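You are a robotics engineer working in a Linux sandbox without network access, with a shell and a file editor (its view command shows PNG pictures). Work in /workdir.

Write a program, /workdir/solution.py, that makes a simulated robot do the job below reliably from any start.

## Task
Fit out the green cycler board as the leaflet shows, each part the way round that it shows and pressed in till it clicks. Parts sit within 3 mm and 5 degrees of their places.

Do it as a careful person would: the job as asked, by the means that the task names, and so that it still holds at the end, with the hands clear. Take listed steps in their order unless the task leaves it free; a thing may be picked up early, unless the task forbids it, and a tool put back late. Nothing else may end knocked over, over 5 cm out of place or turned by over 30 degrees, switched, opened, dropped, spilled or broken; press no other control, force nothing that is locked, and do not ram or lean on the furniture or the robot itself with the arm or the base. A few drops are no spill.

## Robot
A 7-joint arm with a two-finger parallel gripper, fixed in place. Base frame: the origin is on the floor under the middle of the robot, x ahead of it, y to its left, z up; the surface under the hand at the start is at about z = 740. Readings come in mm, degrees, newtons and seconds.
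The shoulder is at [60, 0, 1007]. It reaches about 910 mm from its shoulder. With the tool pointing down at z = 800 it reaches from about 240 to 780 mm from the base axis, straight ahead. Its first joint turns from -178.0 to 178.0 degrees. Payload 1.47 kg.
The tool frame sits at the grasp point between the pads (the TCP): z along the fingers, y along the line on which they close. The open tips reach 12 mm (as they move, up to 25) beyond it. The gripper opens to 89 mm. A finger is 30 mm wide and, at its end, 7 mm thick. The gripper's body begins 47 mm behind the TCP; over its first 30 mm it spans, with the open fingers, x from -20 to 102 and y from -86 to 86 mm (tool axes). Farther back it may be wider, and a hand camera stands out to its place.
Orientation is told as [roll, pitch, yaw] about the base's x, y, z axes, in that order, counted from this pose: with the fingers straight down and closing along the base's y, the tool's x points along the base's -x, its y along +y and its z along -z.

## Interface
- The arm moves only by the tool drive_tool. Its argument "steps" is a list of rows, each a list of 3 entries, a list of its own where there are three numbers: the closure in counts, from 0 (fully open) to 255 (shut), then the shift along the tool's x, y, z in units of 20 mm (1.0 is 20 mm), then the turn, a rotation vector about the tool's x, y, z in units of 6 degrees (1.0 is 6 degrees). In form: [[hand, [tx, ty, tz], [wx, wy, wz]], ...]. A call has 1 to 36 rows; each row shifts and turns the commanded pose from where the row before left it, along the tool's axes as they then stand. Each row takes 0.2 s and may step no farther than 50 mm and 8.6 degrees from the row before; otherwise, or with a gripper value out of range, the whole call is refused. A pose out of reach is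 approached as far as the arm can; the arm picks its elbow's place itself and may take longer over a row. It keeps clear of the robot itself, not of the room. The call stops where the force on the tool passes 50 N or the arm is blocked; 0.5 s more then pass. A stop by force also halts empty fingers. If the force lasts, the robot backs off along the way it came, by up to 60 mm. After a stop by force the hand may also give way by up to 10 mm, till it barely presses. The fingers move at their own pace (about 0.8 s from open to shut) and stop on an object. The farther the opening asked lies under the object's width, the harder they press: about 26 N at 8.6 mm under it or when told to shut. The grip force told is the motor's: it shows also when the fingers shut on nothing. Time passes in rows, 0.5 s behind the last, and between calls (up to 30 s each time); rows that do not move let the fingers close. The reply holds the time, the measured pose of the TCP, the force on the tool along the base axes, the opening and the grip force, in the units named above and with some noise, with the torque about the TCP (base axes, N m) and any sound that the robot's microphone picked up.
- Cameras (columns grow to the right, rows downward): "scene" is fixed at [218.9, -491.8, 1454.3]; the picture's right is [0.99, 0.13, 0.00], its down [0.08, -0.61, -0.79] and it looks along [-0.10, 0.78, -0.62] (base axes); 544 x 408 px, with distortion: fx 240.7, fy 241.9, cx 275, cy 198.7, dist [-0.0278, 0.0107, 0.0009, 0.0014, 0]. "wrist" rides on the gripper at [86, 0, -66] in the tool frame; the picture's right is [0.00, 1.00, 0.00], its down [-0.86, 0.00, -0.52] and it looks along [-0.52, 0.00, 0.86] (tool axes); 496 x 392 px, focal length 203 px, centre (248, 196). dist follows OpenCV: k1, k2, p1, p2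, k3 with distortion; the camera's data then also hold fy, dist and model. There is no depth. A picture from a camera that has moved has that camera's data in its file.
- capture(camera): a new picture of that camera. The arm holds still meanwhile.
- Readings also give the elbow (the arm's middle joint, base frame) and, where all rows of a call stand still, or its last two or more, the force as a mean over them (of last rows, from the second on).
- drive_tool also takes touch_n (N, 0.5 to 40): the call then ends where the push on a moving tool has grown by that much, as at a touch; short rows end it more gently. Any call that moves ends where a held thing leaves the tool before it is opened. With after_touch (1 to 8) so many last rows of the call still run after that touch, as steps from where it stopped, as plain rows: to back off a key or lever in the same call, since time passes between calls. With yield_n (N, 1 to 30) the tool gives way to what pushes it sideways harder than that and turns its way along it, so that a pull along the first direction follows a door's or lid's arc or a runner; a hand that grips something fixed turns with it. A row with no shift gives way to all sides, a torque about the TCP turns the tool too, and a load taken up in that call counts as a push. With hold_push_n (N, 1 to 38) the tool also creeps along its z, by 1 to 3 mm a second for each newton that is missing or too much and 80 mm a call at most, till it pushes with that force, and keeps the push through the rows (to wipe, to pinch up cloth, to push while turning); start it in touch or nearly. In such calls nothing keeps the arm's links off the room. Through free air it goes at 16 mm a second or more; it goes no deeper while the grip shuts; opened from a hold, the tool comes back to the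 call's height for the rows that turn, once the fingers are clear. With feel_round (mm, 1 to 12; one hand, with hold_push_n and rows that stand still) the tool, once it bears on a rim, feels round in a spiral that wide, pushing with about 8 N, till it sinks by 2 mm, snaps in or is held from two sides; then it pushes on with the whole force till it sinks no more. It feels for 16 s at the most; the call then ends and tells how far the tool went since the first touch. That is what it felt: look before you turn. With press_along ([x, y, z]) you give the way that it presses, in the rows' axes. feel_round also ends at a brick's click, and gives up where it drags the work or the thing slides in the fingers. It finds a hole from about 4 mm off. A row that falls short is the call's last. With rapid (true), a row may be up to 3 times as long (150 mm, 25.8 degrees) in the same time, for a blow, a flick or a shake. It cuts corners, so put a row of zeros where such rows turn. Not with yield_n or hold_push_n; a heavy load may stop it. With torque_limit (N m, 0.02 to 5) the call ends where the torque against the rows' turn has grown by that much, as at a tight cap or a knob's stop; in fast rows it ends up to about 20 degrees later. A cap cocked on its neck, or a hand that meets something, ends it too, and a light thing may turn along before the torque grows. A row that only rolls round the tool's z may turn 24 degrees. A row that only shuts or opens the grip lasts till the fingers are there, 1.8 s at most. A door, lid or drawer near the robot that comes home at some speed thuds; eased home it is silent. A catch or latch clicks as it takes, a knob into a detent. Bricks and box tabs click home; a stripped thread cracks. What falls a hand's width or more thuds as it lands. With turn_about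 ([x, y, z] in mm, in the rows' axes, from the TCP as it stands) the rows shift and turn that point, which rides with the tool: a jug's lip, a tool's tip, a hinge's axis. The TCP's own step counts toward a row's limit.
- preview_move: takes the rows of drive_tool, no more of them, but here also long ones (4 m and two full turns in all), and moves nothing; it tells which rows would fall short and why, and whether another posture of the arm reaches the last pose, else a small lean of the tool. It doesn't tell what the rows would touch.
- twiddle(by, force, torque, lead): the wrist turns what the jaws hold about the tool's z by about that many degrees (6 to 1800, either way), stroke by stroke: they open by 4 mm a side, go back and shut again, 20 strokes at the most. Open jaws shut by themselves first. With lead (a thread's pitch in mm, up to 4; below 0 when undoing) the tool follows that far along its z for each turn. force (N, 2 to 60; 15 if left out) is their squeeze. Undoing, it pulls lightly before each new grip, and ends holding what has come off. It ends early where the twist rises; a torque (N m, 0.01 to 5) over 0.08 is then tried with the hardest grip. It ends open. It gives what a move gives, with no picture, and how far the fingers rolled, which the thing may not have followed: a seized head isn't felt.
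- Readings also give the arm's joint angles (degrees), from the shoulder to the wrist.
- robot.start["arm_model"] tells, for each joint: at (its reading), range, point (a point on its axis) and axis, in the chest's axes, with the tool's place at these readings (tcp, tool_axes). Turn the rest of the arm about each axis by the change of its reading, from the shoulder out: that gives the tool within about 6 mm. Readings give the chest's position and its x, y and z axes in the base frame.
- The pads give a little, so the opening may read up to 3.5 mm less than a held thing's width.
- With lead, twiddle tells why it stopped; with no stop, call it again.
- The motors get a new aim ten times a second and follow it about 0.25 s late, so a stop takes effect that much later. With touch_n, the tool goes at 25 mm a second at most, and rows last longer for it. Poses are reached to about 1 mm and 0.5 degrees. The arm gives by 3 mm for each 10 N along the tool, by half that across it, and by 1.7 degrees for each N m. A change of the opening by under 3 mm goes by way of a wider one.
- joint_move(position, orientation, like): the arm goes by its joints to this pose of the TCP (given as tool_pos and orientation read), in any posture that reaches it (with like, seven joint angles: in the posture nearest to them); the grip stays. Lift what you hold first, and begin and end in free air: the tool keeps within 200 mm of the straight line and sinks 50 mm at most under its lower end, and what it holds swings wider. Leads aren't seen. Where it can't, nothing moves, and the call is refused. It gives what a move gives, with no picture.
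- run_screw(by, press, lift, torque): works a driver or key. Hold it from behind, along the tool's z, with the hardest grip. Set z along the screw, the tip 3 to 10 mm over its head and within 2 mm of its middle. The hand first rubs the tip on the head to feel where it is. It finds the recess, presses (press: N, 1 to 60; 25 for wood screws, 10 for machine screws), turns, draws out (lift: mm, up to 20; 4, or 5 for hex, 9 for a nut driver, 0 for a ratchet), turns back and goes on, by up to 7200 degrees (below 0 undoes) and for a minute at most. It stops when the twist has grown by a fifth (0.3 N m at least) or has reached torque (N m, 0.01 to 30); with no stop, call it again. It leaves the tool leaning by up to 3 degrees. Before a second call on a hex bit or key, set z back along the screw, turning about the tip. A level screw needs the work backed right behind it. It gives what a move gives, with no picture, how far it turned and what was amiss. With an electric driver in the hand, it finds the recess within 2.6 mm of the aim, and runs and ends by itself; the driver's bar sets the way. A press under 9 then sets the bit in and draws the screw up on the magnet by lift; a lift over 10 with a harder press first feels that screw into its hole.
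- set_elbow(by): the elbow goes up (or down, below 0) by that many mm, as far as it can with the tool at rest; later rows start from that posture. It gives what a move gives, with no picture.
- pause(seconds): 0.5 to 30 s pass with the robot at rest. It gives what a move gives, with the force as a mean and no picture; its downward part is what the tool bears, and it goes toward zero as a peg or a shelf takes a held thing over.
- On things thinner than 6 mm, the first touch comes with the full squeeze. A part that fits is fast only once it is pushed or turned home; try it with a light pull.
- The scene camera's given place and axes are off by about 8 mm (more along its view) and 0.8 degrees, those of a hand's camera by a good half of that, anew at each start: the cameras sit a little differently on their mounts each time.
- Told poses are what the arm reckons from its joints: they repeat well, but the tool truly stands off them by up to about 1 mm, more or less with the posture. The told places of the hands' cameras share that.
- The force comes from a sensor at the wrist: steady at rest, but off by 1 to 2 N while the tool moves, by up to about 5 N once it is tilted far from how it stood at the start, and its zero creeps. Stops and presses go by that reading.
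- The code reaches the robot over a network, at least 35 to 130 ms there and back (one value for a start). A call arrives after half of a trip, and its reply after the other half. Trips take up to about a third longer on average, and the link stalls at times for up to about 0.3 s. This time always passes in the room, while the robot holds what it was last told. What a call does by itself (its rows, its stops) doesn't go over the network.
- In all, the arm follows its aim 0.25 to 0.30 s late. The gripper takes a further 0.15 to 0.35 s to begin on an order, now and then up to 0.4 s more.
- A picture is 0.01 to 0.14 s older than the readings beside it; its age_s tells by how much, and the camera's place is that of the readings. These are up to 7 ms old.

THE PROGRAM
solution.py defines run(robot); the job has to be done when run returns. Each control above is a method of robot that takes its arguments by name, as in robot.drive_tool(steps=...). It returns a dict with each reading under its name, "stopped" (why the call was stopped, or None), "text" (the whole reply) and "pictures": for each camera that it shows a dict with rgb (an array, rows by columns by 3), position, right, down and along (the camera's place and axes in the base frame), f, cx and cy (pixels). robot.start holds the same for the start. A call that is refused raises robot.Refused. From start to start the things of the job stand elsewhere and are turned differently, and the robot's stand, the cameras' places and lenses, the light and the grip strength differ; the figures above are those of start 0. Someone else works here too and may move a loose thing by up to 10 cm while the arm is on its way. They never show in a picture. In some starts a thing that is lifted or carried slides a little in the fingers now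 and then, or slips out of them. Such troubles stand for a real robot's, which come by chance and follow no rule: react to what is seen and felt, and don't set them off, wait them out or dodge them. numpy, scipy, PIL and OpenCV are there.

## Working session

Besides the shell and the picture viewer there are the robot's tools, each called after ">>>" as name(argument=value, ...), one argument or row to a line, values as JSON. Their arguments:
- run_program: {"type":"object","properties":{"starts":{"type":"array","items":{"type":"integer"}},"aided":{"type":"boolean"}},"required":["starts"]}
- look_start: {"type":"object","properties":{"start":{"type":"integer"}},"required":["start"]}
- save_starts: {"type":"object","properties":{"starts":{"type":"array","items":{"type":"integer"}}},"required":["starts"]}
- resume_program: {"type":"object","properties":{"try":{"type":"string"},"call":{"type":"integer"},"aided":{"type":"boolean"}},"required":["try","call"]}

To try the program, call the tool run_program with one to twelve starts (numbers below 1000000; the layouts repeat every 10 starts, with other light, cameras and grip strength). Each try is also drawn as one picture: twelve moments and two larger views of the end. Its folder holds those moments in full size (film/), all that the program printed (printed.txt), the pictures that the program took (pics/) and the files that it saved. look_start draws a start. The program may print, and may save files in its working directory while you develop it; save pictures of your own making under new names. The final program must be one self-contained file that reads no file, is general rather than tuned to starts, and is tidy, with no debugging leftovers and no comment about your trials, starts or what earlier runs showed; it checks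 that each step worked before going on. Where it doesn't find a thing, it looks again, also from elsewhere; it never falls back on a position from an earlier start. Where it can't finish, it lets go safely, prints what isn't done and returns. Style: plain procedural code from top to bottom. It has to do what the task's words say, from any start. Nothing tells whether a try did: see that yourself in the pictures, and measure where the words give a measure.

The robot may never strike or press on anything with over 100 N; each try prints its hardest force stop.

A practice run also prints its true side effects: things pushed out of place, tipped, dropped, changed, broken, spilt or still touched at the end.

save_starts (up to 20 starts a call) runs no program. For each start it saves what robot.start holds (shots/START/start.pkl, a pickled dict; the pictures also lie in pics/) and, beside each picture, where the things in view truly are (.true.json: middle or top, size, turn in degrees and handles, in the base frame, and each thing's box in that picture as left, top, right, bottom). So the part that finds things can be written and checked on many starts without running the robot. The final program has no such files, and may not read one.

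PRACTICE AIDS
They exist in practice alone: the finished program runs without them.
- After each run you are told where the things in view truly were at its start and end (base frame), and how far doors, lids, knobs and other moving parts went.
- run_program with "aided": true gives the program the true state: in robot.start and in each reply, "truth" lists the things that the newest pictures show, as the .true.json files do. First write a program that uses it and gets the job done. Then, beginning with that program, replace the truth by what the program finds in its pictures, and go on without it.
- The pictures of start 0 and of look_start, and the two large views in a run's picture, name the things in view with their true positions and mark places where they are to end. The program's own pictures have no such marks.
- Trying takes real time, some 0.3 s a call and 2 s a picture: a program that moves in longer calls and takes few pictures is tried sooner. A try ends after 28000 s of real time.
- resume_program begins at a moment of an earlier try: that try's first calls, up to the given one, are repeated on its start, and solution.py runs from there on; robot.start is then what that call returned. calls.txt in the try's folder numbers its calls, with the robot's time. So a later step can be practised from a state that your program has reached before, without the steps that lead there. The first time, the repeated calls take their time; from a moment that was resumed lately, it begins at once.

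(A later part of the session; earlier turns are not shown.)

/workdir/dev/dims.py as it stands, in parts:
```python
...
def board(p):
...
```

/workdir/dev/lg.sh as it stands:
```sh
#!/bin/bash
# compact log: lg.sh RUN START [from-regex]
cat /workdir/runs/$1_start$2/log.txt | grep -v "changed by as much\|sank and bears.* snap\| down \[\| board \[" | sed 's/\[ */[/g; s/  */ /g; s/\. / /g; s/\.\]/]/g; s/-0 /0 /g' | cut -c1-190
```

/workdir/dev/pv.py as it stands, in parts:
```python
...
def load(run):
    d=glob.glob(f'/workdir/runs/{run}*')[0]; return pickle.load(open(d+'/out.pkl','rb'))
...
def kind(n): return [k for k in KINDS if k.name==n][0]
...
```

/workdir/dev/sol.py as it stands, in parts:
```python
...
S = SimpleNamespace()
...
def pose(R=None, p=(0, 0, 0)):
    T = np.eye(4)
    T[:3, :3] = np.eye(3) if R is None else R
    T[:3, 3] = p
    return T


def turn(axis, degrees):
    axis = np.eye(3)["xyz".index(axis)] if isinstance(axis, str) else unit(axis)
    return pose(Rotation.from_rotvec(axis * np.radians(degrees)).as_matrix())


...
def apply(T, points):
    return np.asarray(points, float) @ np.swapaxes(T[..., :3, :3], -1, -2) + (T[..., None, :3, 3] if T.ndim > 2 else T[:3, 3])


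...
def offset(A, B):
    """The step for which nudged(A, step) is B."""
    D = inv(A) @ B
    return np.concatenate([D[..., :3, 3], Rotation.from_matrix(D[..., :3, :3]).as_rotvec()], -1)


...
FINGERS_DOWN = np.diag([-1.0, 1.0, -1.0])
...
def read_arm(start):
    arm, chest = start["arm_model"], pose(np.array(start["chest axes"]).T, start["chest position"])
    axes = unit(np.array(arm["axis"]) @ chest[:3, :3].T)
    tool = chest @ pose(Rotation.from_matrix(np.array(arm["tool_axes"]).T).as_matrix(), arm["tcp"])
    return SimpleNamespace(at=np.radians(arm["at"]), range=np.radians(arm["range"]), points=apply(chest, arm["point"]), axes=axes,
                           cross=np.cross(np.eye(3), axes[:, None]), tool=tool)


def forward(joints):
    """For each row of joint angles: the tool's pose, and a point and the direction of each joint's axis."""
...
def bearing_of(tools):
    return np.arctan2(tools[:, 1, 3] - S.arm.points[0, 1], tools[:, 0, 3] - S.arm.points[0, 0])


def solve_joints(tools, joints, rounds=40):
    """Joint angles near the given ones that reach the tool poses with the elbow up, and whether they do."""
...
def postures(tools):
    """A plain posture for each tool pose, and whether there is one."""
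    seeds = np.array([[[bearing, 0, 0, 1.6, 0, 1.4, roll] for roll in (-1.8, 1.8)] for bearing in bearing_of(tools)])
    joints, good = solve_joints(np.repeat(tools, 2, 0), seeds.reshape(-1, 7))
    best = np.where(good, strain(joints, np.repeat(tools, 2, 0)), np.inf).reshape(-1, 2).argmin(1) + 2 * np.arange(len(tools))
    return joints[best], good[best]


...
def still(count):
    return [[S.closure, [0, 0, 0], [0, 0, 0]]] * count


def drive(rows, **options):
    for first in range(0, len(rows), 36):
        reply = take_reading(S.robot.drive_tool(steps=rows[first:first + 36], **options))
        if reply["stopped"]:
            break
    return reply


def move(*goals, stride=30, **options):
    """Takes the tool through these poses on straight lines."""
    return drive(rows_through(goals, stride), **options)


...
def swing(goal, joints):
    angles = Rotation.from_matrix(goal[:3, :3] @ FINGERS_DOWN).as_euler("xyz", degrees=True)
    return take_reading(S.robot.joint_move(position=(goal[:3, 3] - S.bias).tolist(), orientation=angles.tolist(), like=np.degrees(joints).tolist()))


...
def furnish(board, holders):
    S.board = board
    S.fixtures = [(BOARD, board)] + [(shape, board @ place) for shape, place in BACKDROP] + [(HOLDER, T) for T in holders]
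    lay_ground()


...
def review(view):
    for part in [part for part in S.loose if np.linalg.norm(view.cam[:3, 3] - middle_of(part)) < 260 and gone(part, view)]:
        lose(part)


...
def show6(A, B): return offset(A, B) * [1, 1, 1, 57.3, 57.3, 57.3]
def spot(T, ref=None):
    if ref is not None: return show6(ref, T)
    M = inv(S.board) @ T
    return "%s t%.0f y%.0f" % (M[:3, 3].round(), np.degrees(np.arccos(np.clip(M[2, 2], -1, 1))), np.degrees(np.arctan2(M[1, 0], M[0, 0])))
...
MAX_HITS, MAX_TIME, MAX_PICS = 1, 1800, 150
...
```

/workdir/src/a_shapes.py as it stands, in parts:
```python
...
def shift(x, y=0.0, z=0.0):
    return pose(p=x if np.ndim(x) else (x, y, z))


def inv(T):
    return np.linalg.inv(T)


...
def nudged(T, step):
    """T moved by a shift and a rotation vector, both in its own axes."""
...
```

```bash
cd /workdir && awk '$2>695 && $2<712' runs/023_start27/calls.txt | awk '{printf "%s:%s:%s ", $1,$2,$4}'; echo; grep -i -m5 refus runs/023_start27/calls.txt; dev/lg.sh 023 27 | awk '/step 2 /,/step 3 /' | grep -v "refit\|plan" | cut -c1-130 | head -60; cat dev/exp_head.py | head -30
```

```text
382:696.1:drive_tool 383:697.7:drive_tool 384:699.1:drive_tool 385:700.3:drive_tool 386:702.9:drive_tool 387:704.5:drive_tool 388:708.2:drive_tool 389:709.3:drive_tool 390:709.5:capture 391:711.2:drive_tool 
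 230 #26 ==== step 2 grey relay
 243 #26 way 45 212 [0 0 0 0 0 0 -0]
 247 #27 track [0.3 0 0.1 0.4] c1.25 e0.76
 259 #27 shut 35.1 26.7 [0.5 0 0.5]
 268 #27 way 168 120 [-1 0 1 0 0 0 0]
 282 #29 way 104 205 [-3 0 4 0 -1 1 1]
 286 #30 track [0.1 0.3 -0.4 0.4] c0.96 e0.60
 293 #30 shut 30.0 26.7 [0.3 0.2 0.4]
 303 #30 way 206 105 [0 0 0 0 0 0 -0]
 318 #32 way 105 158 [0 0 0 0 0 0 -0]
 321 #33 track [0.1 0.1 0 0.3] c1.31 e0.70
 333 #33 shut 29.7 26.7 [0.5 0.2 -0.2]
 341 #33 way 158 104 [-1 0 1 0 -1 0 0]
 358 #35 way 120 167 [-2 0 3 0 -1 1 0]
 361 #36 track [0.1 -0.3 -0.1 0.2] c0.99 e0.59
 367 #36 shut 35.7 26.7 [0.4 0.1 0.1]
 377 #36 way 167 120 [-1 0 1 0 -1 0 0]
 391 #38 way 120 166 [0 0 0 0 0 0 0]
 395 #39 track [0.1 0.1 0.1 0.3] c1.15 e0.71
 401 #39 shut 35.1 26.7 [0.6 0.2 1 ]
 410 #39 way 166 120 [-1 0 1 0 0 0 0]
 426 #41 way 102 155 [-4 0 4 -1 -2 1 1]
 430 #42 track [0.1 -0.1 -0.2 0.4] c1.05 e0.56
 436 #42 shut 29.7 26.7 [0.7 0.7 0.8]
 447 #42 way 155 101 [1 0 -1 0 1 0 -1]
 454 #43 way 101 0 [1 0 -2 0 -1 1 2]
 470 #44 way 120 210 [-1 0 1 0 0 0 -0]
 474 #45 track [0.1 -0.6 0.1 0.6] c1.01 e0.59
 480 #45 shut 35.1 26.7 [0.1 -0.1 -0.2]
 490 #45 way 210 120 [-1 0 0 0 -2 0 2]
 508 #47 way 0 204 [-1 0 0 0 0 0 0]
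 511 #48 track [0.2 0 -0.1 0.6] c1.08 e0.63
 523 #48 shut 27.3 26.7 [0.8 0.3 0.3]
 523 #48 out [0 0 0]
 525 #48 lifted 27.3 [0.4 0.5 -0.4]
 532 #48 way 160 45 [2 0 -2 0 0 0 -0]
 534 #49 in hand [0.3 0 -0.2 0 0.4 0 ] c0.04 e0.44 [-1.8 -0.4 -2.2 0 -3.3 0 ] c0.03 e0.76 
 539 #49 touch [-0.1 0.4 11.2 0.2 -0.1 -0.1] [4.2 0.3 -1.3]
 556 #49 felt [2.1 0.3 7.2 0 0 0.3] [2.1 -2.4 8 ] 0
 560 #49 > None snap [-3.2 -9.2 27.4] 26.7
 560 #49 pushed [4.2 0.7 2 0.1 0.7 0.5] [-3.2 -9.2 27.4] 1
 569 #50 standing [-0.1 -0.1 -0.2 0.1 0 0.1] c-0.02 e0.67
 569 #50 ==== step 3 blue relay

import pickle
np.set_printoptions(precision=2,suppress=True,linewidth=170)
OUT=[]
def init(robot,mount=np.eye(4)):
    S.robot=robot; S.bias=np.zeros(3); S.pictures=0; S.closure=0; S.mount=mount; S.arm=read_arm(robot.start); take_reading(robot.start)
def go(T):
    q,ok=postures(T[None])
    if not ok[0]: print('no ik',T[:3,3]); return
    return swing(T,q[0])
def snap(tag=None):
    r=drive(still(1)); c=S.robot.capture(camera='wrist'); c['state']={k:v for k,v in r.items() if k not in('pictures','truth')}; c['tag']=tag; OUT.append(c); return c
def dump(): pickle.dump(OUT,open('out.pkl','wb'))
def extra(r):
    return ' | '.join(l for l in r['text'].split('\n') if not any(l.startswith(k) for k in ('t:','tool_pos','orientation','ft_','opening','finger_force','joint angles','elbow','chest')))
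def grip(z,x,corner_at,cx,w):
    z,x=unit(z),unit(x); R=np.stack([x,np.cross(z,x),z],1)
    return pose(R,np.array(corner_at)-R@[cx,0,fingertip(w)])
def show(T):
    B=turn('z',-45)
    return np.r_[B[:3,:3].T@(S.tool-T)[:3,3],np.degrees(offset(T,S.tool)[3:])]
def lift(h,T): return shift(0,0,h)@T
def resume(robot,s,closure,mount):
    S.robot=robot; S.bias=np.zeros(3); S.pictures=0; S.closure=closure; S.mount=mount; S.arm=read_arm(pickle.load(open(f'/workdir/shots/{s}/start.pkl','rb'))); drive(still(1)); photograph()
def preview(T):
    o=offset(S.tool,T); return S.robot.preview_move(steps=[[S.closure,(o[:3]/20).tolist(),(np.degrees(o[3:])/6).tolist()]])['text']
```

```bash
cd /workdir && python dev/pv.py 023_start27 3 0.8 27 28 30 36 45 48
```

```text
(no output)
```

View /tmp/a.png

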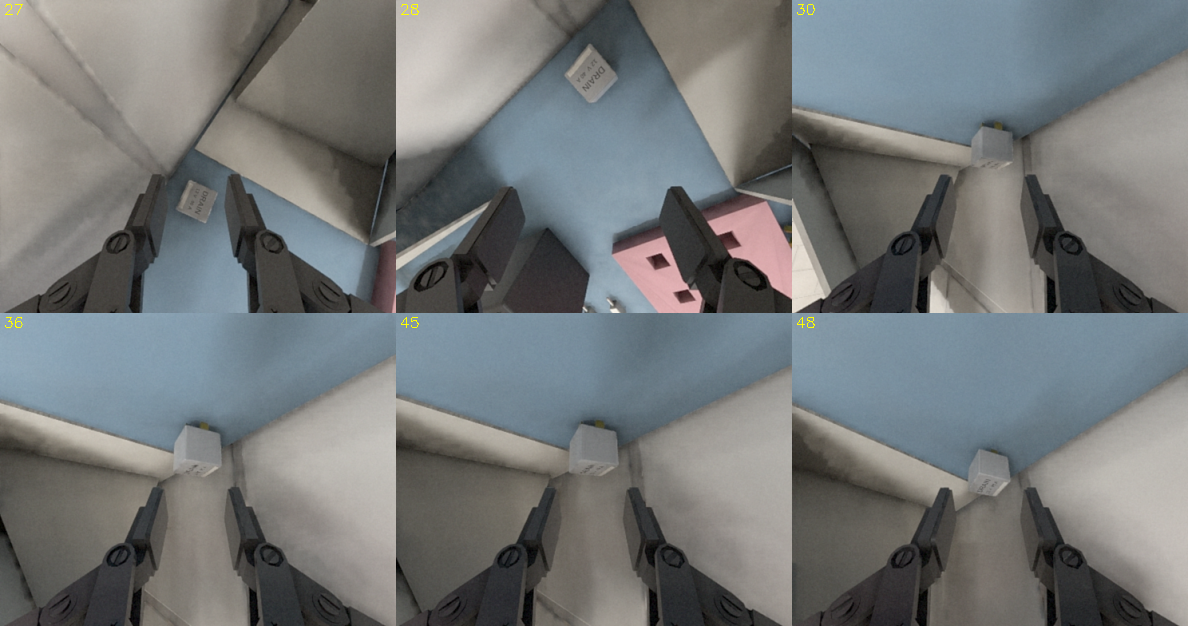

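```bash
cd /workdir && dev/lg.sh 023 28 | grep -v " out \[\| lifted\| track \|pushed\|felt\|touch\|in hand\| way [0-9]\| shut " | cut -c1-130 | awk '/step 1 /,0' | grep -v "refit.* 5 \[" | head -110
```

```text
 177 #23 ==== step 1 grey relay
 177 #23 plan grey relay 0.9 seat [-179 69 10] t1 y-87 tilt 1.0 0.0 [37 37] carry 0.4 press 0.7
 185 #24 lost red fuse [-112 -118 4] t89 y39
 202 #27 plan grey relay 0.9 seat [-179 69 10] t1 y-87 tilt 1.0 0.0 [37 37] carry 0.4 press 0.7
 208 #28 lost red fuse [-112 -118 5] t91 y38
 226 #31 plan grey relay 0.9 seat [-179 69 10] t1 y-87 tilt 1.0 0.0 [37 37] carry 0.4 press 0.7
 231 #32 lost red fuse [-112 -118 5] t90 y-142
 249 #35 plan grey relay 2.6 seat [-172 7 12] t47 y-81 tilt 47.0 0.0 [37 37] carry 0.6 press 1.0
 293 #38 standing [-0.2 0.1 0.3 -0.3 -0.3 0 ] c0.52 e0.57
 293 #38 ==== step 2 grey relay
 293 #38 plan grey relay 0.9 seat [-179 69 10] t1 y-87 tilt 1.0 0.0 [37 37] carry 0.4 press 0.7
 298 #39 lost red fuse [-112 -118 5] t92 y38
 315 #42 plan grey relay 0.9 seat [-179 69 10] t1 y-87 tilt 1.0 0.0 [37 37] carry 0.4 press 0.7
 321 #43 lost red fuse [-112 -118 5] t91 y-142
 339 #46 plan grey relay 0.9 seat [-179 69 10] t1 y-87 tilt 1.0 0.0 [37 37] carry 0.4 press 0.7
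 344 #47 lost red fuse [-112 -118 5] t92 y38
 361 #50 plan grey relay 0.9 seat [-179 69 10] t1 y-87 tilt 1.0 0.0 [37 37] carry 0.4 press 0.7
 367 #51 lost red fuse [-112 -118 5] t93 y38
 384 #54 plan grey relay 0.9 seat [-179 69 10] t1 y-87 tilt 1.0 0.0 [37 37] carry 0.4 press 0.7
 390 #55 lost red fuse [-112 -118 4] t92 y39
 408 #58 plan grey relay 0.9 seat [-179 69 10] t1 y-87 tilt 1.0 0.0 [37 37] carry 0.4 press 0.7
 450 #61 standing [-0.1 0.1 0.1 -0.2 -0.1 0 ] c0.61 e0.60
 450 #61 ==== step 3 blue relay
 450 #61 plan blue relay 0.6 seat [-303 190 11] t3 y138 tilt 3.0 0.0 [37 37] carry 0.3 press 0.6
 484 #64 standing [0.1 0.1 -0.5 -0.2 0.1 -0.1] c0.76 e0.57
 484 #64 ==== step 4 red fuse
 484 #64 plan red fuse 12.9 rest [-112 -118 5] t91 y-142 tilt 4.0 0.0 [39 39] carry 1.5 press 3.7
 493 #65 refit red fuse 4 [-112 -118 5] t89 y-141 c0.72 e0.60 lead 0.13
 518 #67 plan red fuse 8.3 seat [-265 -9 21] t90 y-90 tilt 60.0 30.0 [39 39] carry 2.0 press 5.4
 556 #69 > stopped in row 10: it sank and bears again, or is held from two sides None [-0.5 0 0.5] 28.8
 563 #70 standing [0 0 10.5 0 0 180 ] c-0.46 e0.13
 570 #71 lost red fuse [-125 -8 29] t0 y0
 592 #75 refit red fuse 4 [-124 -44 23] t69 y180 c0.58 e0.49 lead 0.01
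 619 #78 plan red fuse 4.9 seat [-124 -24 21] t65 y-180 tilt 35.0 30.0 [39 39] carry 1.2 press 2.6
 637 #79 refused 0 23 [20 -3 30 156 17 -4 168]
 638 #79 refused 9 23 [20 -3 30 156 17 -4 168]
 639 #79 refused 0 123 [-32 -8 80 145 18 23 168]
 640 #79 refused 9 123 [-32 -8 80 145 18 23 168]
 642 #79 refused 0 293 [-13 -14 59 145 17 43 168]
 643 #79 refused 9 293 [-13 -14 59 145 17 43 168]
 643 #79 no way [-123 -50 109] t145 y90 [-125 -27 80] t150 y-90
 655 #79 lost red fuse [-12 -124 5] t65 y-180
 672 #82 plan red fuse 14.4 rest [-12 -121 4] t93 y180 tilt 4.0 0.0 [39 39] carry 1.2 press 3.7
 677 #83 refit red fuse 4 [-12 -121 4] t91 y-1 c0.77 e0.69 lead 0.53
 704 #85 plan red fuse 11.9 seat [-266 -8 21] t90 y90 tilt 60.0 30.0 [39 39] carry 2.3 press 6.7
 745 #88 standing [0.1 0 -0.1 0 0.1 0 ] c0.48 e0.73
 745 #88 ==== step 5 yellow fuse
 745 #88 plan yellow fuse 11.4 rest [-62 -130 5] t91 y174 tilt 1.0 0.0 [39 39] carry 0.8 press 1.8
 787 #91 plan yellow fuse 7.7 seat [-266 -7 21] t90 y90 tilt 60.0 30.0 [39 39] carry 2.0 press 5.4
 810 #92 refused 0 65 [83 -11 -49 154 -25 4 -168]
 810 #92 refused 0 90 [27 -4 -3 145 -136 -15 -62]
 812 #92 refused 120 100 [-40 12 78 140 -24 25 -168]
 814 #92 refused 0 235 [76 -24 -41 155 -26 31 -168]
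 816 #92 refused 120 220 [-30 17 72 130 -23 47 -168]
 818 #92 refused 45 320 [-41 19 86 120 -22 61 -168]
 818 #92 no way [-291 -7 132] t120 y-1 [-75 -30 79] t150 y-90
 830 #94 plan yellow fuse 10.2 seat [-267 -8 21] t90 y90 tilt 40.0 50.0 [39 39] carry 2.1 press 6.0
 850 #95 refused 0 132 [-55 -23 75 174 -44 -53 32]
 852 #95 refused 45 120 [36 -7 -5 161 -25 -25 13]
 878 #97 standing [0 -0.1 1.5 -0.1 0 0 ] c0.69 e0.62
 878 #97 ==== step 6 blue fuse
 878 #97 plan blue fuse 12.8 rest [-260 -173 4] t90 y-88 tilt 3.0 0.0 [42 42] carry 2.1 press inf
 919 #100 plan blue fuse 7.9 seat [-287 -44 22] t90 y-90 tilt 60.0 30.0 [39 39] carry 2.0 press 5.4
 965 #103 standing [-0.1 0 0 0 -0.1 0 ] c0.86 e0.87
 965 #103 ==== step 7 green fuse
 965 #103 plan green fuse 10.2 seat [-440 -114 5] t92 y87 tilt 62.0 30.0 [43 39] carry 2.0 press 5.4
1017 #106 standing [0 0 0.3 0 0.2 0 ] c0.85 e0.64
1017 #106 ==== step 8 terminal block
1017 #106 plan terminal block 1.4 seat [377 27 9] t1 y-83 tilt 9.0 10.0 [32 32] carry 0.6 press 1.3
1077 #109 standing [0.1 0 -0.3 0 0 0 ] c0.66 e0.64
1077 #109 ==== step 9 terminal block
1077 #109 plan terminal block 0.8 seat [358 -173 9] t3 y130 tilt 3.0 0.0 [27 27] carry 0.4 press 0.8
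1138 #112 standing [0 -0.1 0.1 0.1 0.1 0 ] c0.65 e0.53
1138 #112 ==== step 10 terminal block
1138 #112 plan terminal block 3.3 seat [373 195 9] t5 y136 tilt 34.0 30.0 [32 32] carry 0.8 press 1.5
1393 #114 refused 0 45 [52 9 -7 139 -75 -20 52]
1395 #114 refused 45 45 [52 9 -7 139 -75 -20 52]
1414 #116 plan terminal block 0.8 seat [-277 -7 25] t1 y-150 tilt 1.0 0.0 [27 27] carry 0.4 press 0.8
1461 #119 standing [0 0 -0.4 0 -0.1 0 ] c0.83 e0.49
1461 #119 ==== step 11 terminal block
1477 #121 plan terminal block 0.8 seat [276 -175 8] t0 y104 tilt 0.0 0.0 [27 27] carry 0.4 press 0.8
1538 #124 standing [0 0.2 0.1 -0.1 0.1 0.1] c0.68 e0.57
1538 #124 ==== step 12 converter
1553 #126 plan red knob 5.2 rest [148 74 16] t2 y-3 tilt 2.0 0.0 [30 30] carry 0.7 press 1.6
1619 #132 plan converter 1.1 seat [148 -113 7] t1 y-94 tilt 1.0 0.0 [46 46] carry 0.6 press 1.1
1668 #135 standing [0.2 -0.1 1 0.1 0.5 0.1] c0.92 e0.79
1668 #135 ==== step 13 heat sink
1703 #139 plan heat sink 0.9 seat [320 55 17] t3 y180 tilt 3.0 0.0 [44 44] carry 0.5 press 0.9
1749 #142 standing [0 0 0.4 0.1 0.3 -0.1] c1.95 e0.66
1749 #142 ==== step 14 display
1749 #142 plan display 3.7 seat [285 115 11] t19 y76 tilt 13.0 30.0 [36 36] carry 0.8 press 1.6
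1793 #145 standing [0 0.3 -1.1 -0.3 -0.1 0 ] c1.57 e0.53
1793 #145 ==== step 15 red knob
1793 #145 plan red knob 1.5 seat [60 -140 -0] t0 y-150 tilt 0.0 0.0 [30 30] carry 0.7 press 1.5
1801 #146 ABORT hits 0 t 1801 pics 147
1801 #146 end; cpu 236 fitted 15
```

```bash
cd /workdir && dev/lg.sh 023 28 | awk '$1>=518 && $1<=570' | cut -c1-150; dev/lg.sh 023 22 | awk '/step 7/,0' | grep "plan\|>\|refus\|no way\|lost\|step\|pressed" | cut -c1-130 | head -50; python dev/pv.py 023_start28 3 0.8 24 69:z:30 70 69:z:30 70:p:-125,-8,40:45 71
```

```text
 518 #67 track [-0.1 -0.1 -0.2 0.1] c0.80 e0.60
 518 #67 plan red fuse 8.3 seat [-265 -9 21] t90 y-90 tilt 60.0 30.0 [39 39] carry 2.0 press 5.4
 525 #67 way 45 45 [1 0 -1 0 1 0 -0]
 527 #68 track [-0.3 0.3 -0.1 0.2] c0.88 e0.73
 536 #68 shut 28.8 28.8 [0.1 0 -0.4]
 536 #68 out [0 0 -0]
 538 #68 lifted 28.8 [0.1 0.2 -0.7]
 542 #68 way 45 120 [0 0 0 0 0 0 -0]
 546 #69 in hand [0.2 -0.4 0 2.6 0 0 ] c1.49 e0.63 [0.2 -3.3 -1 -7 0 0 ] c1.43 e0.76 slid
 551 #69 touch [0.2 0.4 10.2 -0.1 0.2 0 ] [-0.5 0.2 0.6]
 556 #69 > stopped in row 10: it sank and bears again, or is held from two sides None [-0.5 0 0.5] 28.8
 556 #69 felt [-0.5 3.4 -0.3 -1.8 -0.1 0.3] [-0.5 0 0.5] 0
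 559 #69 pushed [-0.9 2.9 -0.4 -1.9 0 0.2] [-1.5 -0.9 1.7] 0
 563 #70 standing [0 0 10.5 0 0 180 ] c-0.46 e0.13
 570 #71 lost red fuse [-125 -8 29] t0 y0
 808 #92 ==== step 7 green fuse
 808 #92 plan green fuse 11.9 rest [-362 -167 5] t90 y7 tilt 1.0 0.0 [39 39] carry 1.1 press 2.4
 845 #95 plan green fuse 7.7 seat [-313 -32 21] t90 y90 tilt 60.0 30.0 [39 39] carry 2.0 press 5.4
 890 #97 > stopped in row 10: it sank and bears again, or is held from two sides None [0.6 -0.5 1.7] 28.8
 909 #98 > None snap [-8 -3.5 29.6] 0.0
 909 #98 pressed on [0.2 -5.5 0.6 0.6 0.3 -0.3] [-8 -3.5 29.6] 1
 917 #99 ==== step 8 terminal block
 917 #99 plan terminal block 0.8 seat [-45 -111 8] t1 y-178 tilt 1.0 0.0 [27 27] carry 0.4 press 0.8
 951 #101 > None snap [0.2 -0.5 5.2] 17.1
 959 #101 > stopped in row 10: it sank and bears again, or is held from two sides None [0.3 -0.5 1.7] 17.1
 964 #102 ==== step 9 terminal block
 964 #102 plan terminal block 1.5 seat [177 -148 8] t1 y61 tilt 11.0 10.0 [27 27] carry 0.6 press 1.2
1012 #104 > stopped in row 10: it sank and bears again, or is held from two sides None [0.7 -0.8 0.7] 17.1
1018 #105 ==== step 10 terminal block
1018 #105 plan terminal block 0.8 seat [136 -148 9] t1 y38 tilt 1.0 0.0 [27 27] carry 0.4 press 0.8
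1078 #108 ==== step 11 terminal block
1078 #108 plan terminal block 1.8 seat [376 -56 8] t3 y-35 tilt 11.0 10.0 [27 27] carry 0.7 press 1.6
1123 #110 > stopped in row 10: it sank and bears again, or is held from two sides None [0.2 -0.1 0.6] 17.1
1128 #111 ==== step 12 converter
1128 #111 plan converter 1.1 seat [235 56 17] t1 y0 tilt 1.0 0.0 [46 46] carry 0.6 press 1.1
1323 #114 ==== step 13 heat sink
1323 #114 plan heat sink 2.3 seat [291 162 7] t1 y21 tilt 19.0 20.0 [44 44] carry 0.7 press 1.4
1368 #116 > stopped in row 10: it sank and bears again, or is held from two sides None [0.6 0.7 0.4] 33.9
1373 #117 ==== step 14 display
1373 #117 plan display 3.1 seat [166 -8 9] t45 y97 tilt 35.0 10.0 [66 66] carry 0.9 press 1.9
1417 #119 > stopped in row 10: it sank and bears again, or is held from two sides None [-0.4 -0.3 1.8] 56.1
1463 #124 plan display 2.8 seat [104 17 25] t2 y-180 tilt 2.0 0.0 [66 66] carry 1.0 press 2.2
1494 #126 > the held thing left the tool None [1.4 0 0.5] 0.0
1498 #126 lost display [105 0 38] t36 y-0
1552 #133 plan display 14.4 rest [182 -48 13] t179 y-93 tilt 11.0 10.0 [66 66] carry 1.1 press 2.4
1595 #136 plan display 10.0 rest [-324 -80 30] t180 y120 tilt 40.0 50.0 [36 36] carry 1.0 press 2.7
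1636 #139 plan display 4.8 seat [-318 -76 45] t90 y-28 tilt 60.0 30.0 [36 36] carry 0.5 press 0.9
1685 #142 ==== step 15 red knob
1685 #142 plan red knob 1.5 seat [228 -32 17] t0 y150 tilt 0.0 0.0 [30 30] carry 0.7 press 1.5
1747 #145 ==== step 16 white knob
1747 #145 plan white knob 1.5 seat [-276 -9 17] t1 y137 tilt 1.0 0.0 [30 30] carry 0.7 press 1.5
1783 #147 > stopped in row 10: it sank and bears again, or is held from two sides None [0.6 -0.1 0.8] 20.1
```

View /tmp/a.png

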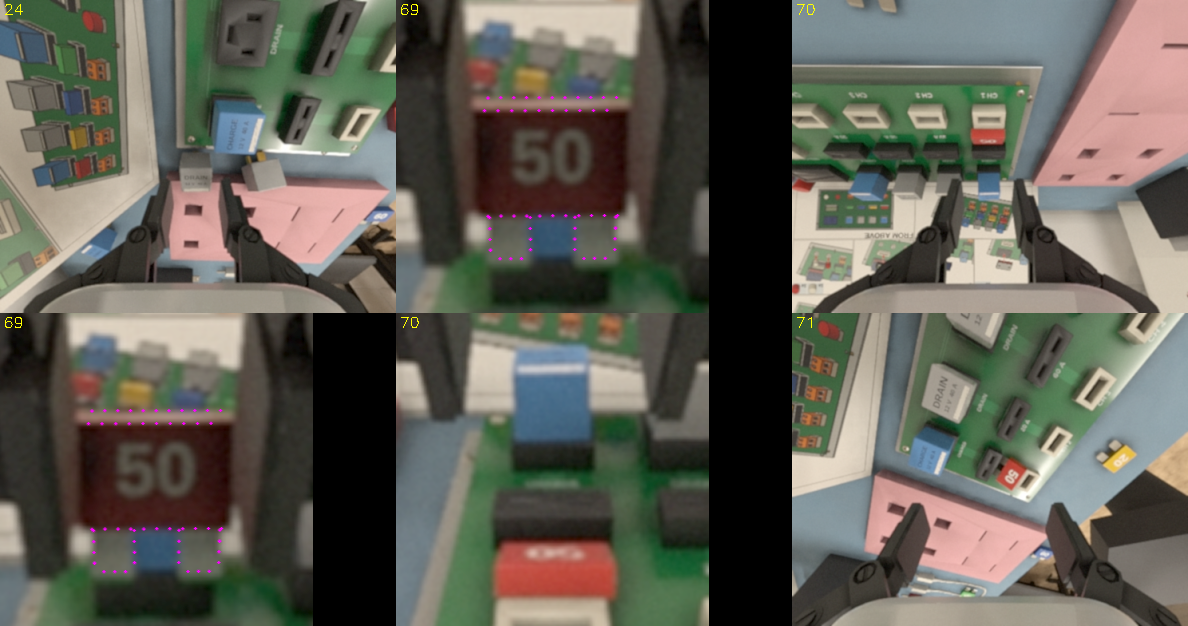

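```bash
cd /workdir && cat > dev/inhand.py <<'EOF'
# in-hand fits against truth: inhand.py RUN START...
import sys,re; sys.path.insert(0,'/workdir/dev')
from pv import *
np.set_printoptions(precision=1,suppress=True,linewidth=200)
NAMES={'converter':'converter module','display':'display module'}
def true_mid(shape): 
    return np.array([0,0,(shape.height-shape.pins)/2])
for s in sys.argv[2:]:
    run=f'{sys.argv[1]}_start{s}'; o=load(run)
    L=open(glob.glob(f'/workdir/runs/{run}*')[0]+'/log.txt').read().split('\n')
    for i,l in enumerate(L):
        if 'in hand' not in l: continue
        n=int(l.split('#')[1].split()[0]); f=[f for f in o['fits'] if f[0]==n][0]; sh=kind(f[1]); c=o['views'][n]
        m=apply(f[2],true_mid(sh))
        ts=[t for t in c['truth'] if t['name']==NAMES.get(f[1],f[1])]
        if not ts: print(s,n,f[1],'no truth'); continue
        t=min(ts,key=lambda t:np.linalg.norm(np.array(t['middle'])-m))
        d=(np.array(t['middle'])-m)@o['board'][:3,:3]
        nums=[np.array([float(x) for x in a.split()]) for a in re.findall(r'\[([^\]]*)\]',l)]
        sc=re.findall(r'c(-?[\d.]+) e([\d.]+)',l)
        camup=c['tool'][2,0]
        print(s,n,f[1][:9].ljust(9),'err',d,'camz %.1f'%camup,'slid',nums[1][:4],' '.join(a+'/'+b for a,b in sc),'SLID' if l.strip().endswith('slid') else '')
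EOF
python - <<'EOF'
import pickle
o=pickle.load(open('/workdir/runs/023_start28/out.pkl','rb')); print([t for t in o['views'][69]['truth'] if 'red fuse' in t['name']])
EOF
python dev/inhand.py 023 22 26 27 28 | sed 's/\[ */[/g; s/  */ /g; s/\. / /g; s/\.\]/]/g; s/-0 /0 /g' | awk '{k=0; for(i=1;i<=NF;i++) if($i=="err") k=i; a=substr($(k+1),2)+0; b=$(k+2)+0; c=$(k+3)+0; if (a*a+b*b+c*c>2.2 || /SLID/ || /no truth/) print; else n++} END {print n " fine"}'
```

```text
[{'name': 'red fuse', 'centre': [398.0, 353.0, 798.0], 'size': [29.0, 9.0, 32.0], 'yaw': 135.0, 'tilt': 0, 'foot_top_z': [782.0, 814.0]}]
 fineTraceback (most recent call last):
  File "/workdir/dev/inhand.py", line 17, in <module>
    t=min(ts,key=lambda t:np.linalg.norm(np.array(t['middle'])-m))
  File "/workdir/dev/inhand.py", line 17, in <lambda>
    t=min(ts,key=lambda t:np.linalg.norm(np.array(t['middle'])-m))
                                                  ~^^^^^^^^^^
KeyError: 'middle'
```

```bash
cd /workdir && sed -i "s/t\['middle'\]/t['centre']/g; s/'camz %.1f'%camup/'tilt',t.get('tilt'),'camz %.1f'%camup/" dev/inhand.py && python dev/inhand.py 023 22 26 27 28 | sed 's/\[ */[/g; s/  */ /g; s/\. / /g; s/\.\]/]/g; s/-0 /0 /g' > /tmp/ih.txt; cat /tmp/ih.txt | awk '{k=0; for(i=1;i<=NF;i++) if($i=="err") k=i; a=substr($(k+1),2)+0; b=$(k+2)+0; c=$(k+3)+0; if (a*a+b*b+c*c>2.2 || /SLID/ || /no truth/) print; else n++} END {print n " fine"}'
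```

```text
22 22 blue rela err [4.7 0.8 5.9] tilt 1 camz 0.0 slid [-4.3 0.5 -8.8 -0.1] 0.66/0.16 0.81/0.53 SLID
22 44 red fuse err [0.1 1.6 -1.2] tilt 1 camz -0.5 slid [0.4 -2 0.2 10.2] 1.46/0.46 1.38/0.59 SLID
22 97 green fus err [0.2 -3.5 0.8] tilt 2 camz -0.5 slid [-0.3 6.7 -3.2 3.6] -0.57/0.30 1.44/0.75 SLID
22 104 terminal err [0.6 1.5 -0.2] tilt 2 camz -0.2 slid [-0.5 0.2 -0.2 0 ] 0.71/0.57 0.70/0.59 
22 113 converter err [0.3 1.5 -0.1] tilt 1 camz -0.0 slid [-13.8 0 -11.2 0 ] 0.95/0.86 1.05/0.44 
22 116 heat sink no truth
22 119 display err [-0.3 7.5 3.4] tilt 0 camz -0.2 slid [0.5 -6.2 -3.7 -7.1] 1.20/0.57 1.36/0.59 SLID
22 126 display err [0.2 2.9 4.9] tilt 27 camz -0.0 slid [0 1.7 -9 35.9] -1.61/0.26 1.77/0.64 SLID
22 135 display err [0 1 1.4] tilt 179 camz 0.2 slid [-0.1 -2.4 1.4 -1.7] 0.43/0.41 0.47/0.71 
26 55 green fus err [-0.1 -2.1 1.4] tilt 1 camz -0.5 slid [-0.3 4.2 -1.3 -16.5] 1.48/0.68 1.48/0.81 SLID
26 78 converter err [0.9 -0.3 1.8] tilt 1 camz -0.0 slid [-6.7 -0.2 -8.6 0 ] 1.00/0.82 0.97/0.50 
26 81 heat sink no truth
27 49 grey rela err [-3.9 -0.4 -4.3] tilt 8 camz -0.3 slid [-1.8 -0.4 -2.2 0 ] 0.04/0.44 0.03/0.76 
27 97 green fus err [0.2 -0.2 -1 ] tilt 89 camz 0.6 slid [1.1 -0.9 -5.9 4 ] -0.42/0.04 0.99/0.58 SLID
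27 100 green fus err [3.8 -2.8 9.9] tilt 90 camz 0.9 slid [0 -10.5 -5.7 13 ] 0.51/0.14 0.62/0.18 SLID
27 113 green fus err [-0.2 2 -0.7] tilt 1 camz 0.8 slid [0 1.3 -1.4 1.3] 0.75/0.81 0.87/0.95 
27 120 terminal err [0.4 0.7 -1.8] tilt 93 camz 0.2 slid [-4.7 0.3 -2.1 0 ] 0.57/0.39 0.71/0.65 
27 123 terminal err [-2.9 0.5 3.2] tilt 1 camz 0.0 slid [3.7 -0.1 -5.9 0 ] 0.52/0.43 0.79/0.69 SLID
28 69 red fuse err [-1.3 -4.3 0.6] tilt 0 camz -0.5 slid [0.2 -3.3 -1 -7 ] 1.49/0.63 1.43/0.76 SLID
28 93 yellow fu err [-2 -1.1 5.4] tilt 90 camz 0.9 slid [0.3 5.7 -2 -9 ] 0.66/0.61 0.69/0.74 SLID
28 102 blue fuse err [-1.6 -0.1 -0.1] tilt 1 camz -0.5 slid [-0.1 9.2 -2.7 -5.6] 1.46/0.50 1.51/0.73 
28 105 green fus err [-2.7 0 -0.5] tilt 11 camz -0.5 slid [-0.1 9.3 -2.5 -4.8] 0.72/0.18 1.50/0.20 
28 114 terminal err [-0.9 0.6 -5.2] tilt 4 camz 0.5 slid [0.1 -0.5 4.6 10.5] 0.87/0.47 0.96/0.56 SLID
28 115 terminal err [-1.2 -0.5 -5.1] tilt 6 camz 0.6 slid [0.2 1 -9.4 -5.6] 0.60/0.43 0.51/0.65 
28 128 red knob err [-1.5 -0.3 0.4] tilt 1 camz -0.0 slid [0.2 3.9 -3.8 0.5] -0.35/0.38 -0.33/0.64 
28 134 converter err [-1.4 -0.6 -0.5] tilt 1 camz 0.0 slid [-9.5 -0.1 -11 0 ] 0.98/0.82 0.94/0.48 
28 141 heat sink no truth
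28 144 display err [-0.6 -1.2 0.7] tilt 1 camz 0.5 slid [-1.5 0.1 -3.4 0 ] 1.99/0.82 2.05/0.76 
60 fine
```

```bash
cd /workdir && cat > dev/slides.py <<'EOF'
# true displacement of held parts relative to the nominal grip (tool frame): slides.py RUN START...
import sys,re; sys.path.insert(0,'/workdir/dev')
from pv import *
np.set_printoptions(precision=1,suppress=True,linewidth=200)
NAMES={'converter':'converter module','display':'display module'}
def cases(run):
    o=load(run); L=open(glob.glob(f'/workdir/runs/{run}*')[0]+'/log.txt').read().split('\n')
    for l in L:
        if 'in hand' not in l: continue
        n=int(l.split('#')[1].split()[0]); f=[f for f in o['fits'] if f[0]==n][0]; sh=kind(f[1]); c=o['views'][n]
        nums=[np.array([float(x) for x in a.split()]) for a in re.findall(r'\[([^\]]*)\]',l)]
        d=nums[1 if l.strip().endswith('slid') else 0]/[1,1,1,57.3,57.3,57.3]
        B=f[2]@shift(sh.body.mid); due=B
        for _ in range(6): due=B@inv(nudged(np.eye(4),d[None])[0])
        due=due@shift(-sh.body.mid)
        mid=np.array([0,0,(sh.height-sh.pins)/2]); m=apply(due,mid)
        ts=[t for t in c['truth'] or [] if t['name']==NAMES.get(f[1],f[1])]
        t=min(ts,key=lambda t:np.linalg.norm(np.array(t['centre'])-m)) if ts else None
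        yield SimpleNamespace(o=o,n=n,shape=sh,due=due,fit=f[2],truth=t,mid=mid,tool=c['tool'],slid=l.strip().endswith('slid'),opening=c['opening'])
if __name__=='__main__':
  for s in sys.argv[2:]:
    for c in cases(f'{sys.argv[1]}_start{s}'):
        if c.truth is None: continue
        d=(np.array(c.truth['centre'])-apply(c.due,c.mid)); R=c.tool[:3,:3]; tilt=np.degrees(np.arccos(c.due[2,2].clip(-1,1)))
        if np.linalg.norm(d)>1.9 or abs(tilt-c.truth['tilt'])>3.5: print(s,c.n,c.shape.name,'tool',d@R,'board',d@c.o['board'][:3,:3],'tilt %.0f -> %d'%(tilt,c.truth['tilt']),'down in tool',-R[2],'SLID' if c.slid else '')
EOF
python dev/slides.py 023 22 26 27 28 | sed 's/\[ */[/g; s/  */ /g; s/\. / /g; s/\.\]/]/g; s/-0 /0 /g'; grep -n "def offset" -A8 src/a_shapes.py; grep -n "def nudged" -A8 src/a_shapes.py
```

```text
22 22 blue relay tool [0.3 -1.4 2.9] board [0.4 1.3 -2.9] tilt 0 -> 1 down in tool [0 0 1] SLID
22 97 green fuse tool [-1.9 0 3.9] board [-0.1 3.5 -2.4] tilt 0 -> 2 down in tool [0.5 0 0.9] SLID
22 126 display tool [-6.6 -0.2 3.4] board [0.2 6.6 -3.4] tilt 0 -> 27 down in tool [0 0 1] SLID
26 78 converter tool [1.1 0.6 -2.2] board [1.2 -0.6 2.2] tilt 0 -> 1 down in tool [0 0 1] 
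27 49 grey relay tool [-1.9 0.4 5.4] board [-3.6 -0.4 -4.5] tilt 0 -> 8 down in tool [0.3 0 0.9] 
27 97 green fuse tool [3.4 0.9 4.8] board [-5.7 1 -1.5] tilt 90 -> 89 down in tool [-0.6 0 0.8] SLID
27 113 green fuse tool [0.8 -0.2 2 ] board [-0.2 2.1 -0.7] tilt 0 -> 1 down in tool [-0.8 0 0.6] 
27 120 terminal block tool [-1.3 0.5 1.7] board [0.6 1 -1.9] tilt 90 -> 93 down in tool [-0.2 0 1 ] 
27 123 terminal block tool [-0.9 0.4 2.7] board [0.9 0.4 -2.7] tilt 0 -> 1 down in tool [0 0 1] SLID
28 105 green fuse tool [0.2 2.8 0.5] board [-2.8 0.1 -0.5] tilt 0 -> 11 down in tool [0.5 0 0.9] 
28 114 terminal block tool [-1 0.8 0.1] board [-0.7 0.8 -0.5] tilt 0 -> 4 down in tool [-0.5 0 0.9] SLID
28 115 terminal block tool [-3.2 -1.3 4 ] board [-1.2 -0.5 -5.2] tilt 0 -> 6 down in tool [-0.6 0 0.8] 
68:def offset(A, B):
69-    """The step for which nudged(A, step) is B."""
70-    D = inv(A) @ B
71-    return np.concatenate([D[..., :3, 3], Rotation.from_matrix(D[..., :3, :3]).as_rotvec()], -1)
72-
73-
74-# ---------------------------------------------------------------- shapes
75-
76-def box(x, y, wide, deep, low, high, paint, kind="box"):
58:def nudged(T, step):
59-    """T moved by a shift and a rotation vector, both in its own axes."""
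60-    step = np.asarray(step, float)
61-    D = np.zeros(step.shape[:-1] + (4, 4))
62-    D[..., :3, :3] = Rotation.from_rotvec(step[..., 3:]).as_matrix()
63-    D[..., :3, 3] = step[..., :3]
64-    D[..., 3, 3] = 1
65-    return T @ D
66-
```

```bash
cd /workdir && ls shots | tr '\n' ' '; cat > /tmp/exp.py <<'EOF'

def run(robot):
    o=pickle.load(open('/workdir/runs/023_start27/out.pkl','rb'))
    vars(S).update(robot=robot, arm=read_arm(pickle.load(open('/workdir/shots/7/start.pkl','rb'))), bias=np.zeros(3), pictures=0, closure=255, clicks=0, mount=o['mount'], tint=np.zeros(3), held=None,loose=[], fitted=[], mistakes=[], traces=[], failures=[], grips={}, clutter=o['clutter'])
    global MAX_TIME; MAX_TIME=9999
    drive(still(1)); furnish(o['board'],o['holders'])
    print('at',spot(S.tool),np.degrees(S.joints).round())
    def P(x,y,z,tilt,yaw=-90): return S.board@shift(x,y,z)@turn('x',tilt)@turn('z',yaw+180)@pose(FINGERS_DOWN)
    def attempt(T,q,tag):
        try:
            r=swing(T,q); print(tag,'ok',np.degrees(q).round(),np.degrees(S.joints).round(),r['stopped']); return True
        except robot.Refused as e: print(tag,'REF',np.degrees(q).round(),str(e)[:260]); return False
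    def pv(T):
        o=offset(S.tool,T); return robot.preview_move(steps=[[S.closure,(o[:3]/20).tolist(),(np.degrees(o[3:])/6).tolist()]])['text'][:300]
    T=P(-125,-30,110,30); print(spot(T)); q=postures(T[None])[0][0]
    home,qh=S.tool,S.joints
    attempt(T,q,'a') and swing(home,qh)
    print('preview',pv(T))
    for tilt in (0,30):
      T=P(-125,-30,110,tilt)
      for roll in (-2.9,2.9):
        q,g=solve_joints(T[None],np.array([[bearing_of(T[None])[0],0,0,1.6,0,1.4,roll]]))
        if g[0]: attempt(T,q[0],f'tilt{tilt}') and swing(home,qh)
    for yaw in (-120,-60):
        T=P(-125,-30,130,0,yaw); q=postures(T[None])[0][0]
        if attempt(T,q,f'yaw{yaw}'):
            G=P(-125,-30,100,30); print('preview',pv(G)); r=move(G); print(r['stopped'],show6(G,S.tool),np.degrees(S.joints).round())
            G=P(-125,-30,78,30); r=move(G); print(r['stopped'],show6(G,S.tool),np.degrees(S.joints).round())
            move(T); attempt(home,qh,'home')
EOF
cat dev/sol.py /tmp/exp.py > solution.py
```

```text
0 1 10 11 12 13 14 15 16 17 18 19 2 3 4 5 6 7 8 9 
```

>>> resume_program(
  try="023_start27",
  call=386,
)

```text
start 27: the program crashed; ended at 706 s after 8 calls; force stops 1, the hardest at 58 N; side effects: cycler fuse is still touched; picture: runs/024_start27/film.png
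truly, at the start (base frame, mm): blue relay middle [359.0, 387.0, 756.0], turned 44.0 degrees; red fuse middle [68.0, 385.0, 744.0], turned -43.0 degrees; terminal block middle [591.0, 113.0, 755.0], turned 134.0 degrees; grey relay middle [110.0, 354.0, 758.0], turned -42.0 degrees; yellow fuse middle [271.0, 215.0, 744.0], turned -33.0 degrees; terminal block middle [359.0, 152.0, 751.0], turned -94.0 degrees; grey relay middle [461.0, 608.0, 758.0], turned 143.0 degrees; blue fuse middle [310.0, 244.0, 747.0], turned 34.0 degrees; terminal block middle [757.0, 123.0, 753.0], turned -135.0 degrees; blue relay middle [128.0, 459.0, 758.0], turned 147.0 degrees; green fuse middle [137.0, 319.0, 744.0], turned 52.0 degrees; terminal block middle [462.0, -13.0, 753.0], turned 28.0 degrees; converter module middle [443.0, 64.0, 750.0], turned -21.0 degrees; display module middle [800.0, 148.0, 750.0], turned -26.0 degrees; red knob middle [528.0, -13.0, 765.0], turned -144.0 degrees; white knob middle [761.0, 49.0, 765.0], turned 160.0 degrees
truly, at the end (base frame, mm): blue relay middle [507.0, 249.0, 776.0], turned -46.0 degrees; red fuse middle [254.0, 396.0, 763.0], turned -131.0 degrees; terminal block middle [591.0, 113.0, 755.0], turned 134.0 degrees; grey relay middle [436.0, 320.0, 776.0], turned -45.0 degrees; yellow fuse middle [271.0, 215.0, 744.0], turned -33.0 degrees; terminal block middle [359.0, 152.0, 751.0], turned -94.0 degrees; grey relay middle [472.0, 285.0, 776.0], turned -45.0 degrees; blue fuse middle [310.0, 244.0, 747.0], turned 34.0 degrees; terminal block middle [757.0, 123.0, 753.0], turned -135.0 degrees; blue relay middle [401.0, 356.0, 776.0], turned -45.0 degrees; green fuse middle [137.0, 319.0, 744.0], turned 52.0 degrees;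 terminal block middle [462.0, -13.0, 753.0], turned 28.0 degrees; converter module middle [443.0, 64.0, 750.0], turned -21.0 degrees; display module middle [800.0, 148.0, 750.0], turned -26.0 degrees; red knob middle [528.0, -13.0, 765.0], turned -144.0 degrees; white knob middle [761.0, 49.0, 765.0], turned 160.0 degrees
at [-287.   21.   59.] t120 y28 [ 79.  35.   9. 112. -67.  76. 148.]
[-125.  -30.  110.] t150 y-90
a REF [  41.   -7.    0.  162.  -25.   -5. -159.] it found no way there; nothing moved
preview every row is in reach
tilt0 REF [ 139.  -18.  -92.  137.  -25.   46. -160.] it found no way there; nothing moved
tilt0 REF [-46. -20.  91. 136.  28.  47. 160.] it found no way there; nothing moved
tilt30 REF [  40.   -7.    1.  162.  -23.   -5. -160.] it found no way there; nothing moved
Traceback (most recent call last):
  File "solution.py", line 1954, in run
    if g[0]: attempt(T,q[0],f'tilt{tilt}') and swing(home,qh)
             ~~~~~~~^^^^^^^^^^^^^^^^^^^^^^
  File "solution.py", line 1942, in attempt
    r=swing(T,q); print(tag,'ok',np.degrees(q).round(),np.degrees(S.joints).round(),r['stopped']); return True
  File "solution.py", line 634, in swing
    return take_reading(S.robot.joint_move(position=(goal[:3, 3] - S.bias).tolist(), orientation=angles.tolist(), like=np.degrees(joints).tolist()))
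  File "solution.py", line 1923, in take_reading
    raise Abort("hits %d t %.0f pics %d" % (len(HITS), S.now, len(KEPT)))
<run_path>.Abort: hits 1 t 706 pics 1
```

```bash
cd /workdir
cat > /tmp/exp.py <<'EOF'

def run(robot):
    o=pickle.load(open('/workdir/runs/023_start27/out.pkl','rb'))
    vars(S).update(robot=robot, arm=read_arm(pickle.load(open('/workdir/shots/7/start.pkl','rb'))), bias=np.zeros(3), pictures=0, closure=255, clicks=0, mount=o['mount'], tint=np.zeros(3), held=None,loose=[], fitted=[], mistakes=[], traces=[], failures=[], grips={}, clutter=o['clutter'])
    global MAX_TIME; MAX_TIME=9999
    drive(still(1)); furnish(o['board'],o['holders'])
    def P(x,y,z,tilt,yaw=-90): return S.board@shift(x,y,z)@turn('x',tilt)@turn('z',yaw+180)@pose(FINGERS_DOWN)
    def attempt(T,q,tag):
        q0=S.joints; path=forward(np.linspace(q0,q,30))[0][:,:3,3]; dip=min(path[0,2],path[-1,2])-path[:,2].min()
        try:
            r=swing(T,q); print(tag,'ok ',np.degrees(q).round().astype(int),np.degrees(S.joints).round().astype(int),'dip %.0f'%dip,r['stopped'] or ''); return True
        except robot.Refused as e: print(tag,'REF',np.degrees(q).round().astype(int),'dip %.0f'%dip,str(e)[:30]); return False
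    def pv(T):
        o=offset(S.tool,T); return robot.preview_move(steps=[[S.closure,(o[:3]/20).tolist(),(np.degrees(o[3:])/6).tolist()]])['text'][:200]
    move(shift(0,0,130)@S.tool); home,qh=S.tool,S.joints
    print('at',spot(S.tool),np.degrees(S.joints).round())
    def back():
        if not attempt(home,qh,'   back'): move(home)
    for d in (-100,-200,-300):
        q=qh+np.radians([0,0,0,0,0,0,d]); attempt(forward(q[None])[0][0],q,f'j7{d}') and back()
    for z in (190,):
     for tilt in (0,30):
      T=P(-125,-30,z,tilt)
      for roll in (-2.9,2.9):
        q,g=solve_joints(T[None],np.array([[bearing_of(T[None])[0],0,0,1.6,0,1.4,roll]]))
        if g[0]: attempt(T,q[0],f'z{z} tilt{tilt}') and back()
    for yaw in (-125,-55):
        T=P(-125,-30,170,0,yaw); q=postures(T[None])[0][0]
        if attempt(T,q,f'yaw{yaw}'):
            G=P(-125,-30,110,30); print('preview',pv(G)); r=move(G); print(r['stopped'],show6(G,S.tool),np.degrees(S.joints).round())
            G=P(-125,-30,78,30); r=move(G); print(r['stopped'],show6(G,S.tool),np.degrees(S.joints).round())
            move(P(-125,-30,110,30),T); print(np.degrees(S.joints).round()); back()
EOF
cat dev/sol.py /tmp/exp.py > solution.py
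```

```text
(no output)
```

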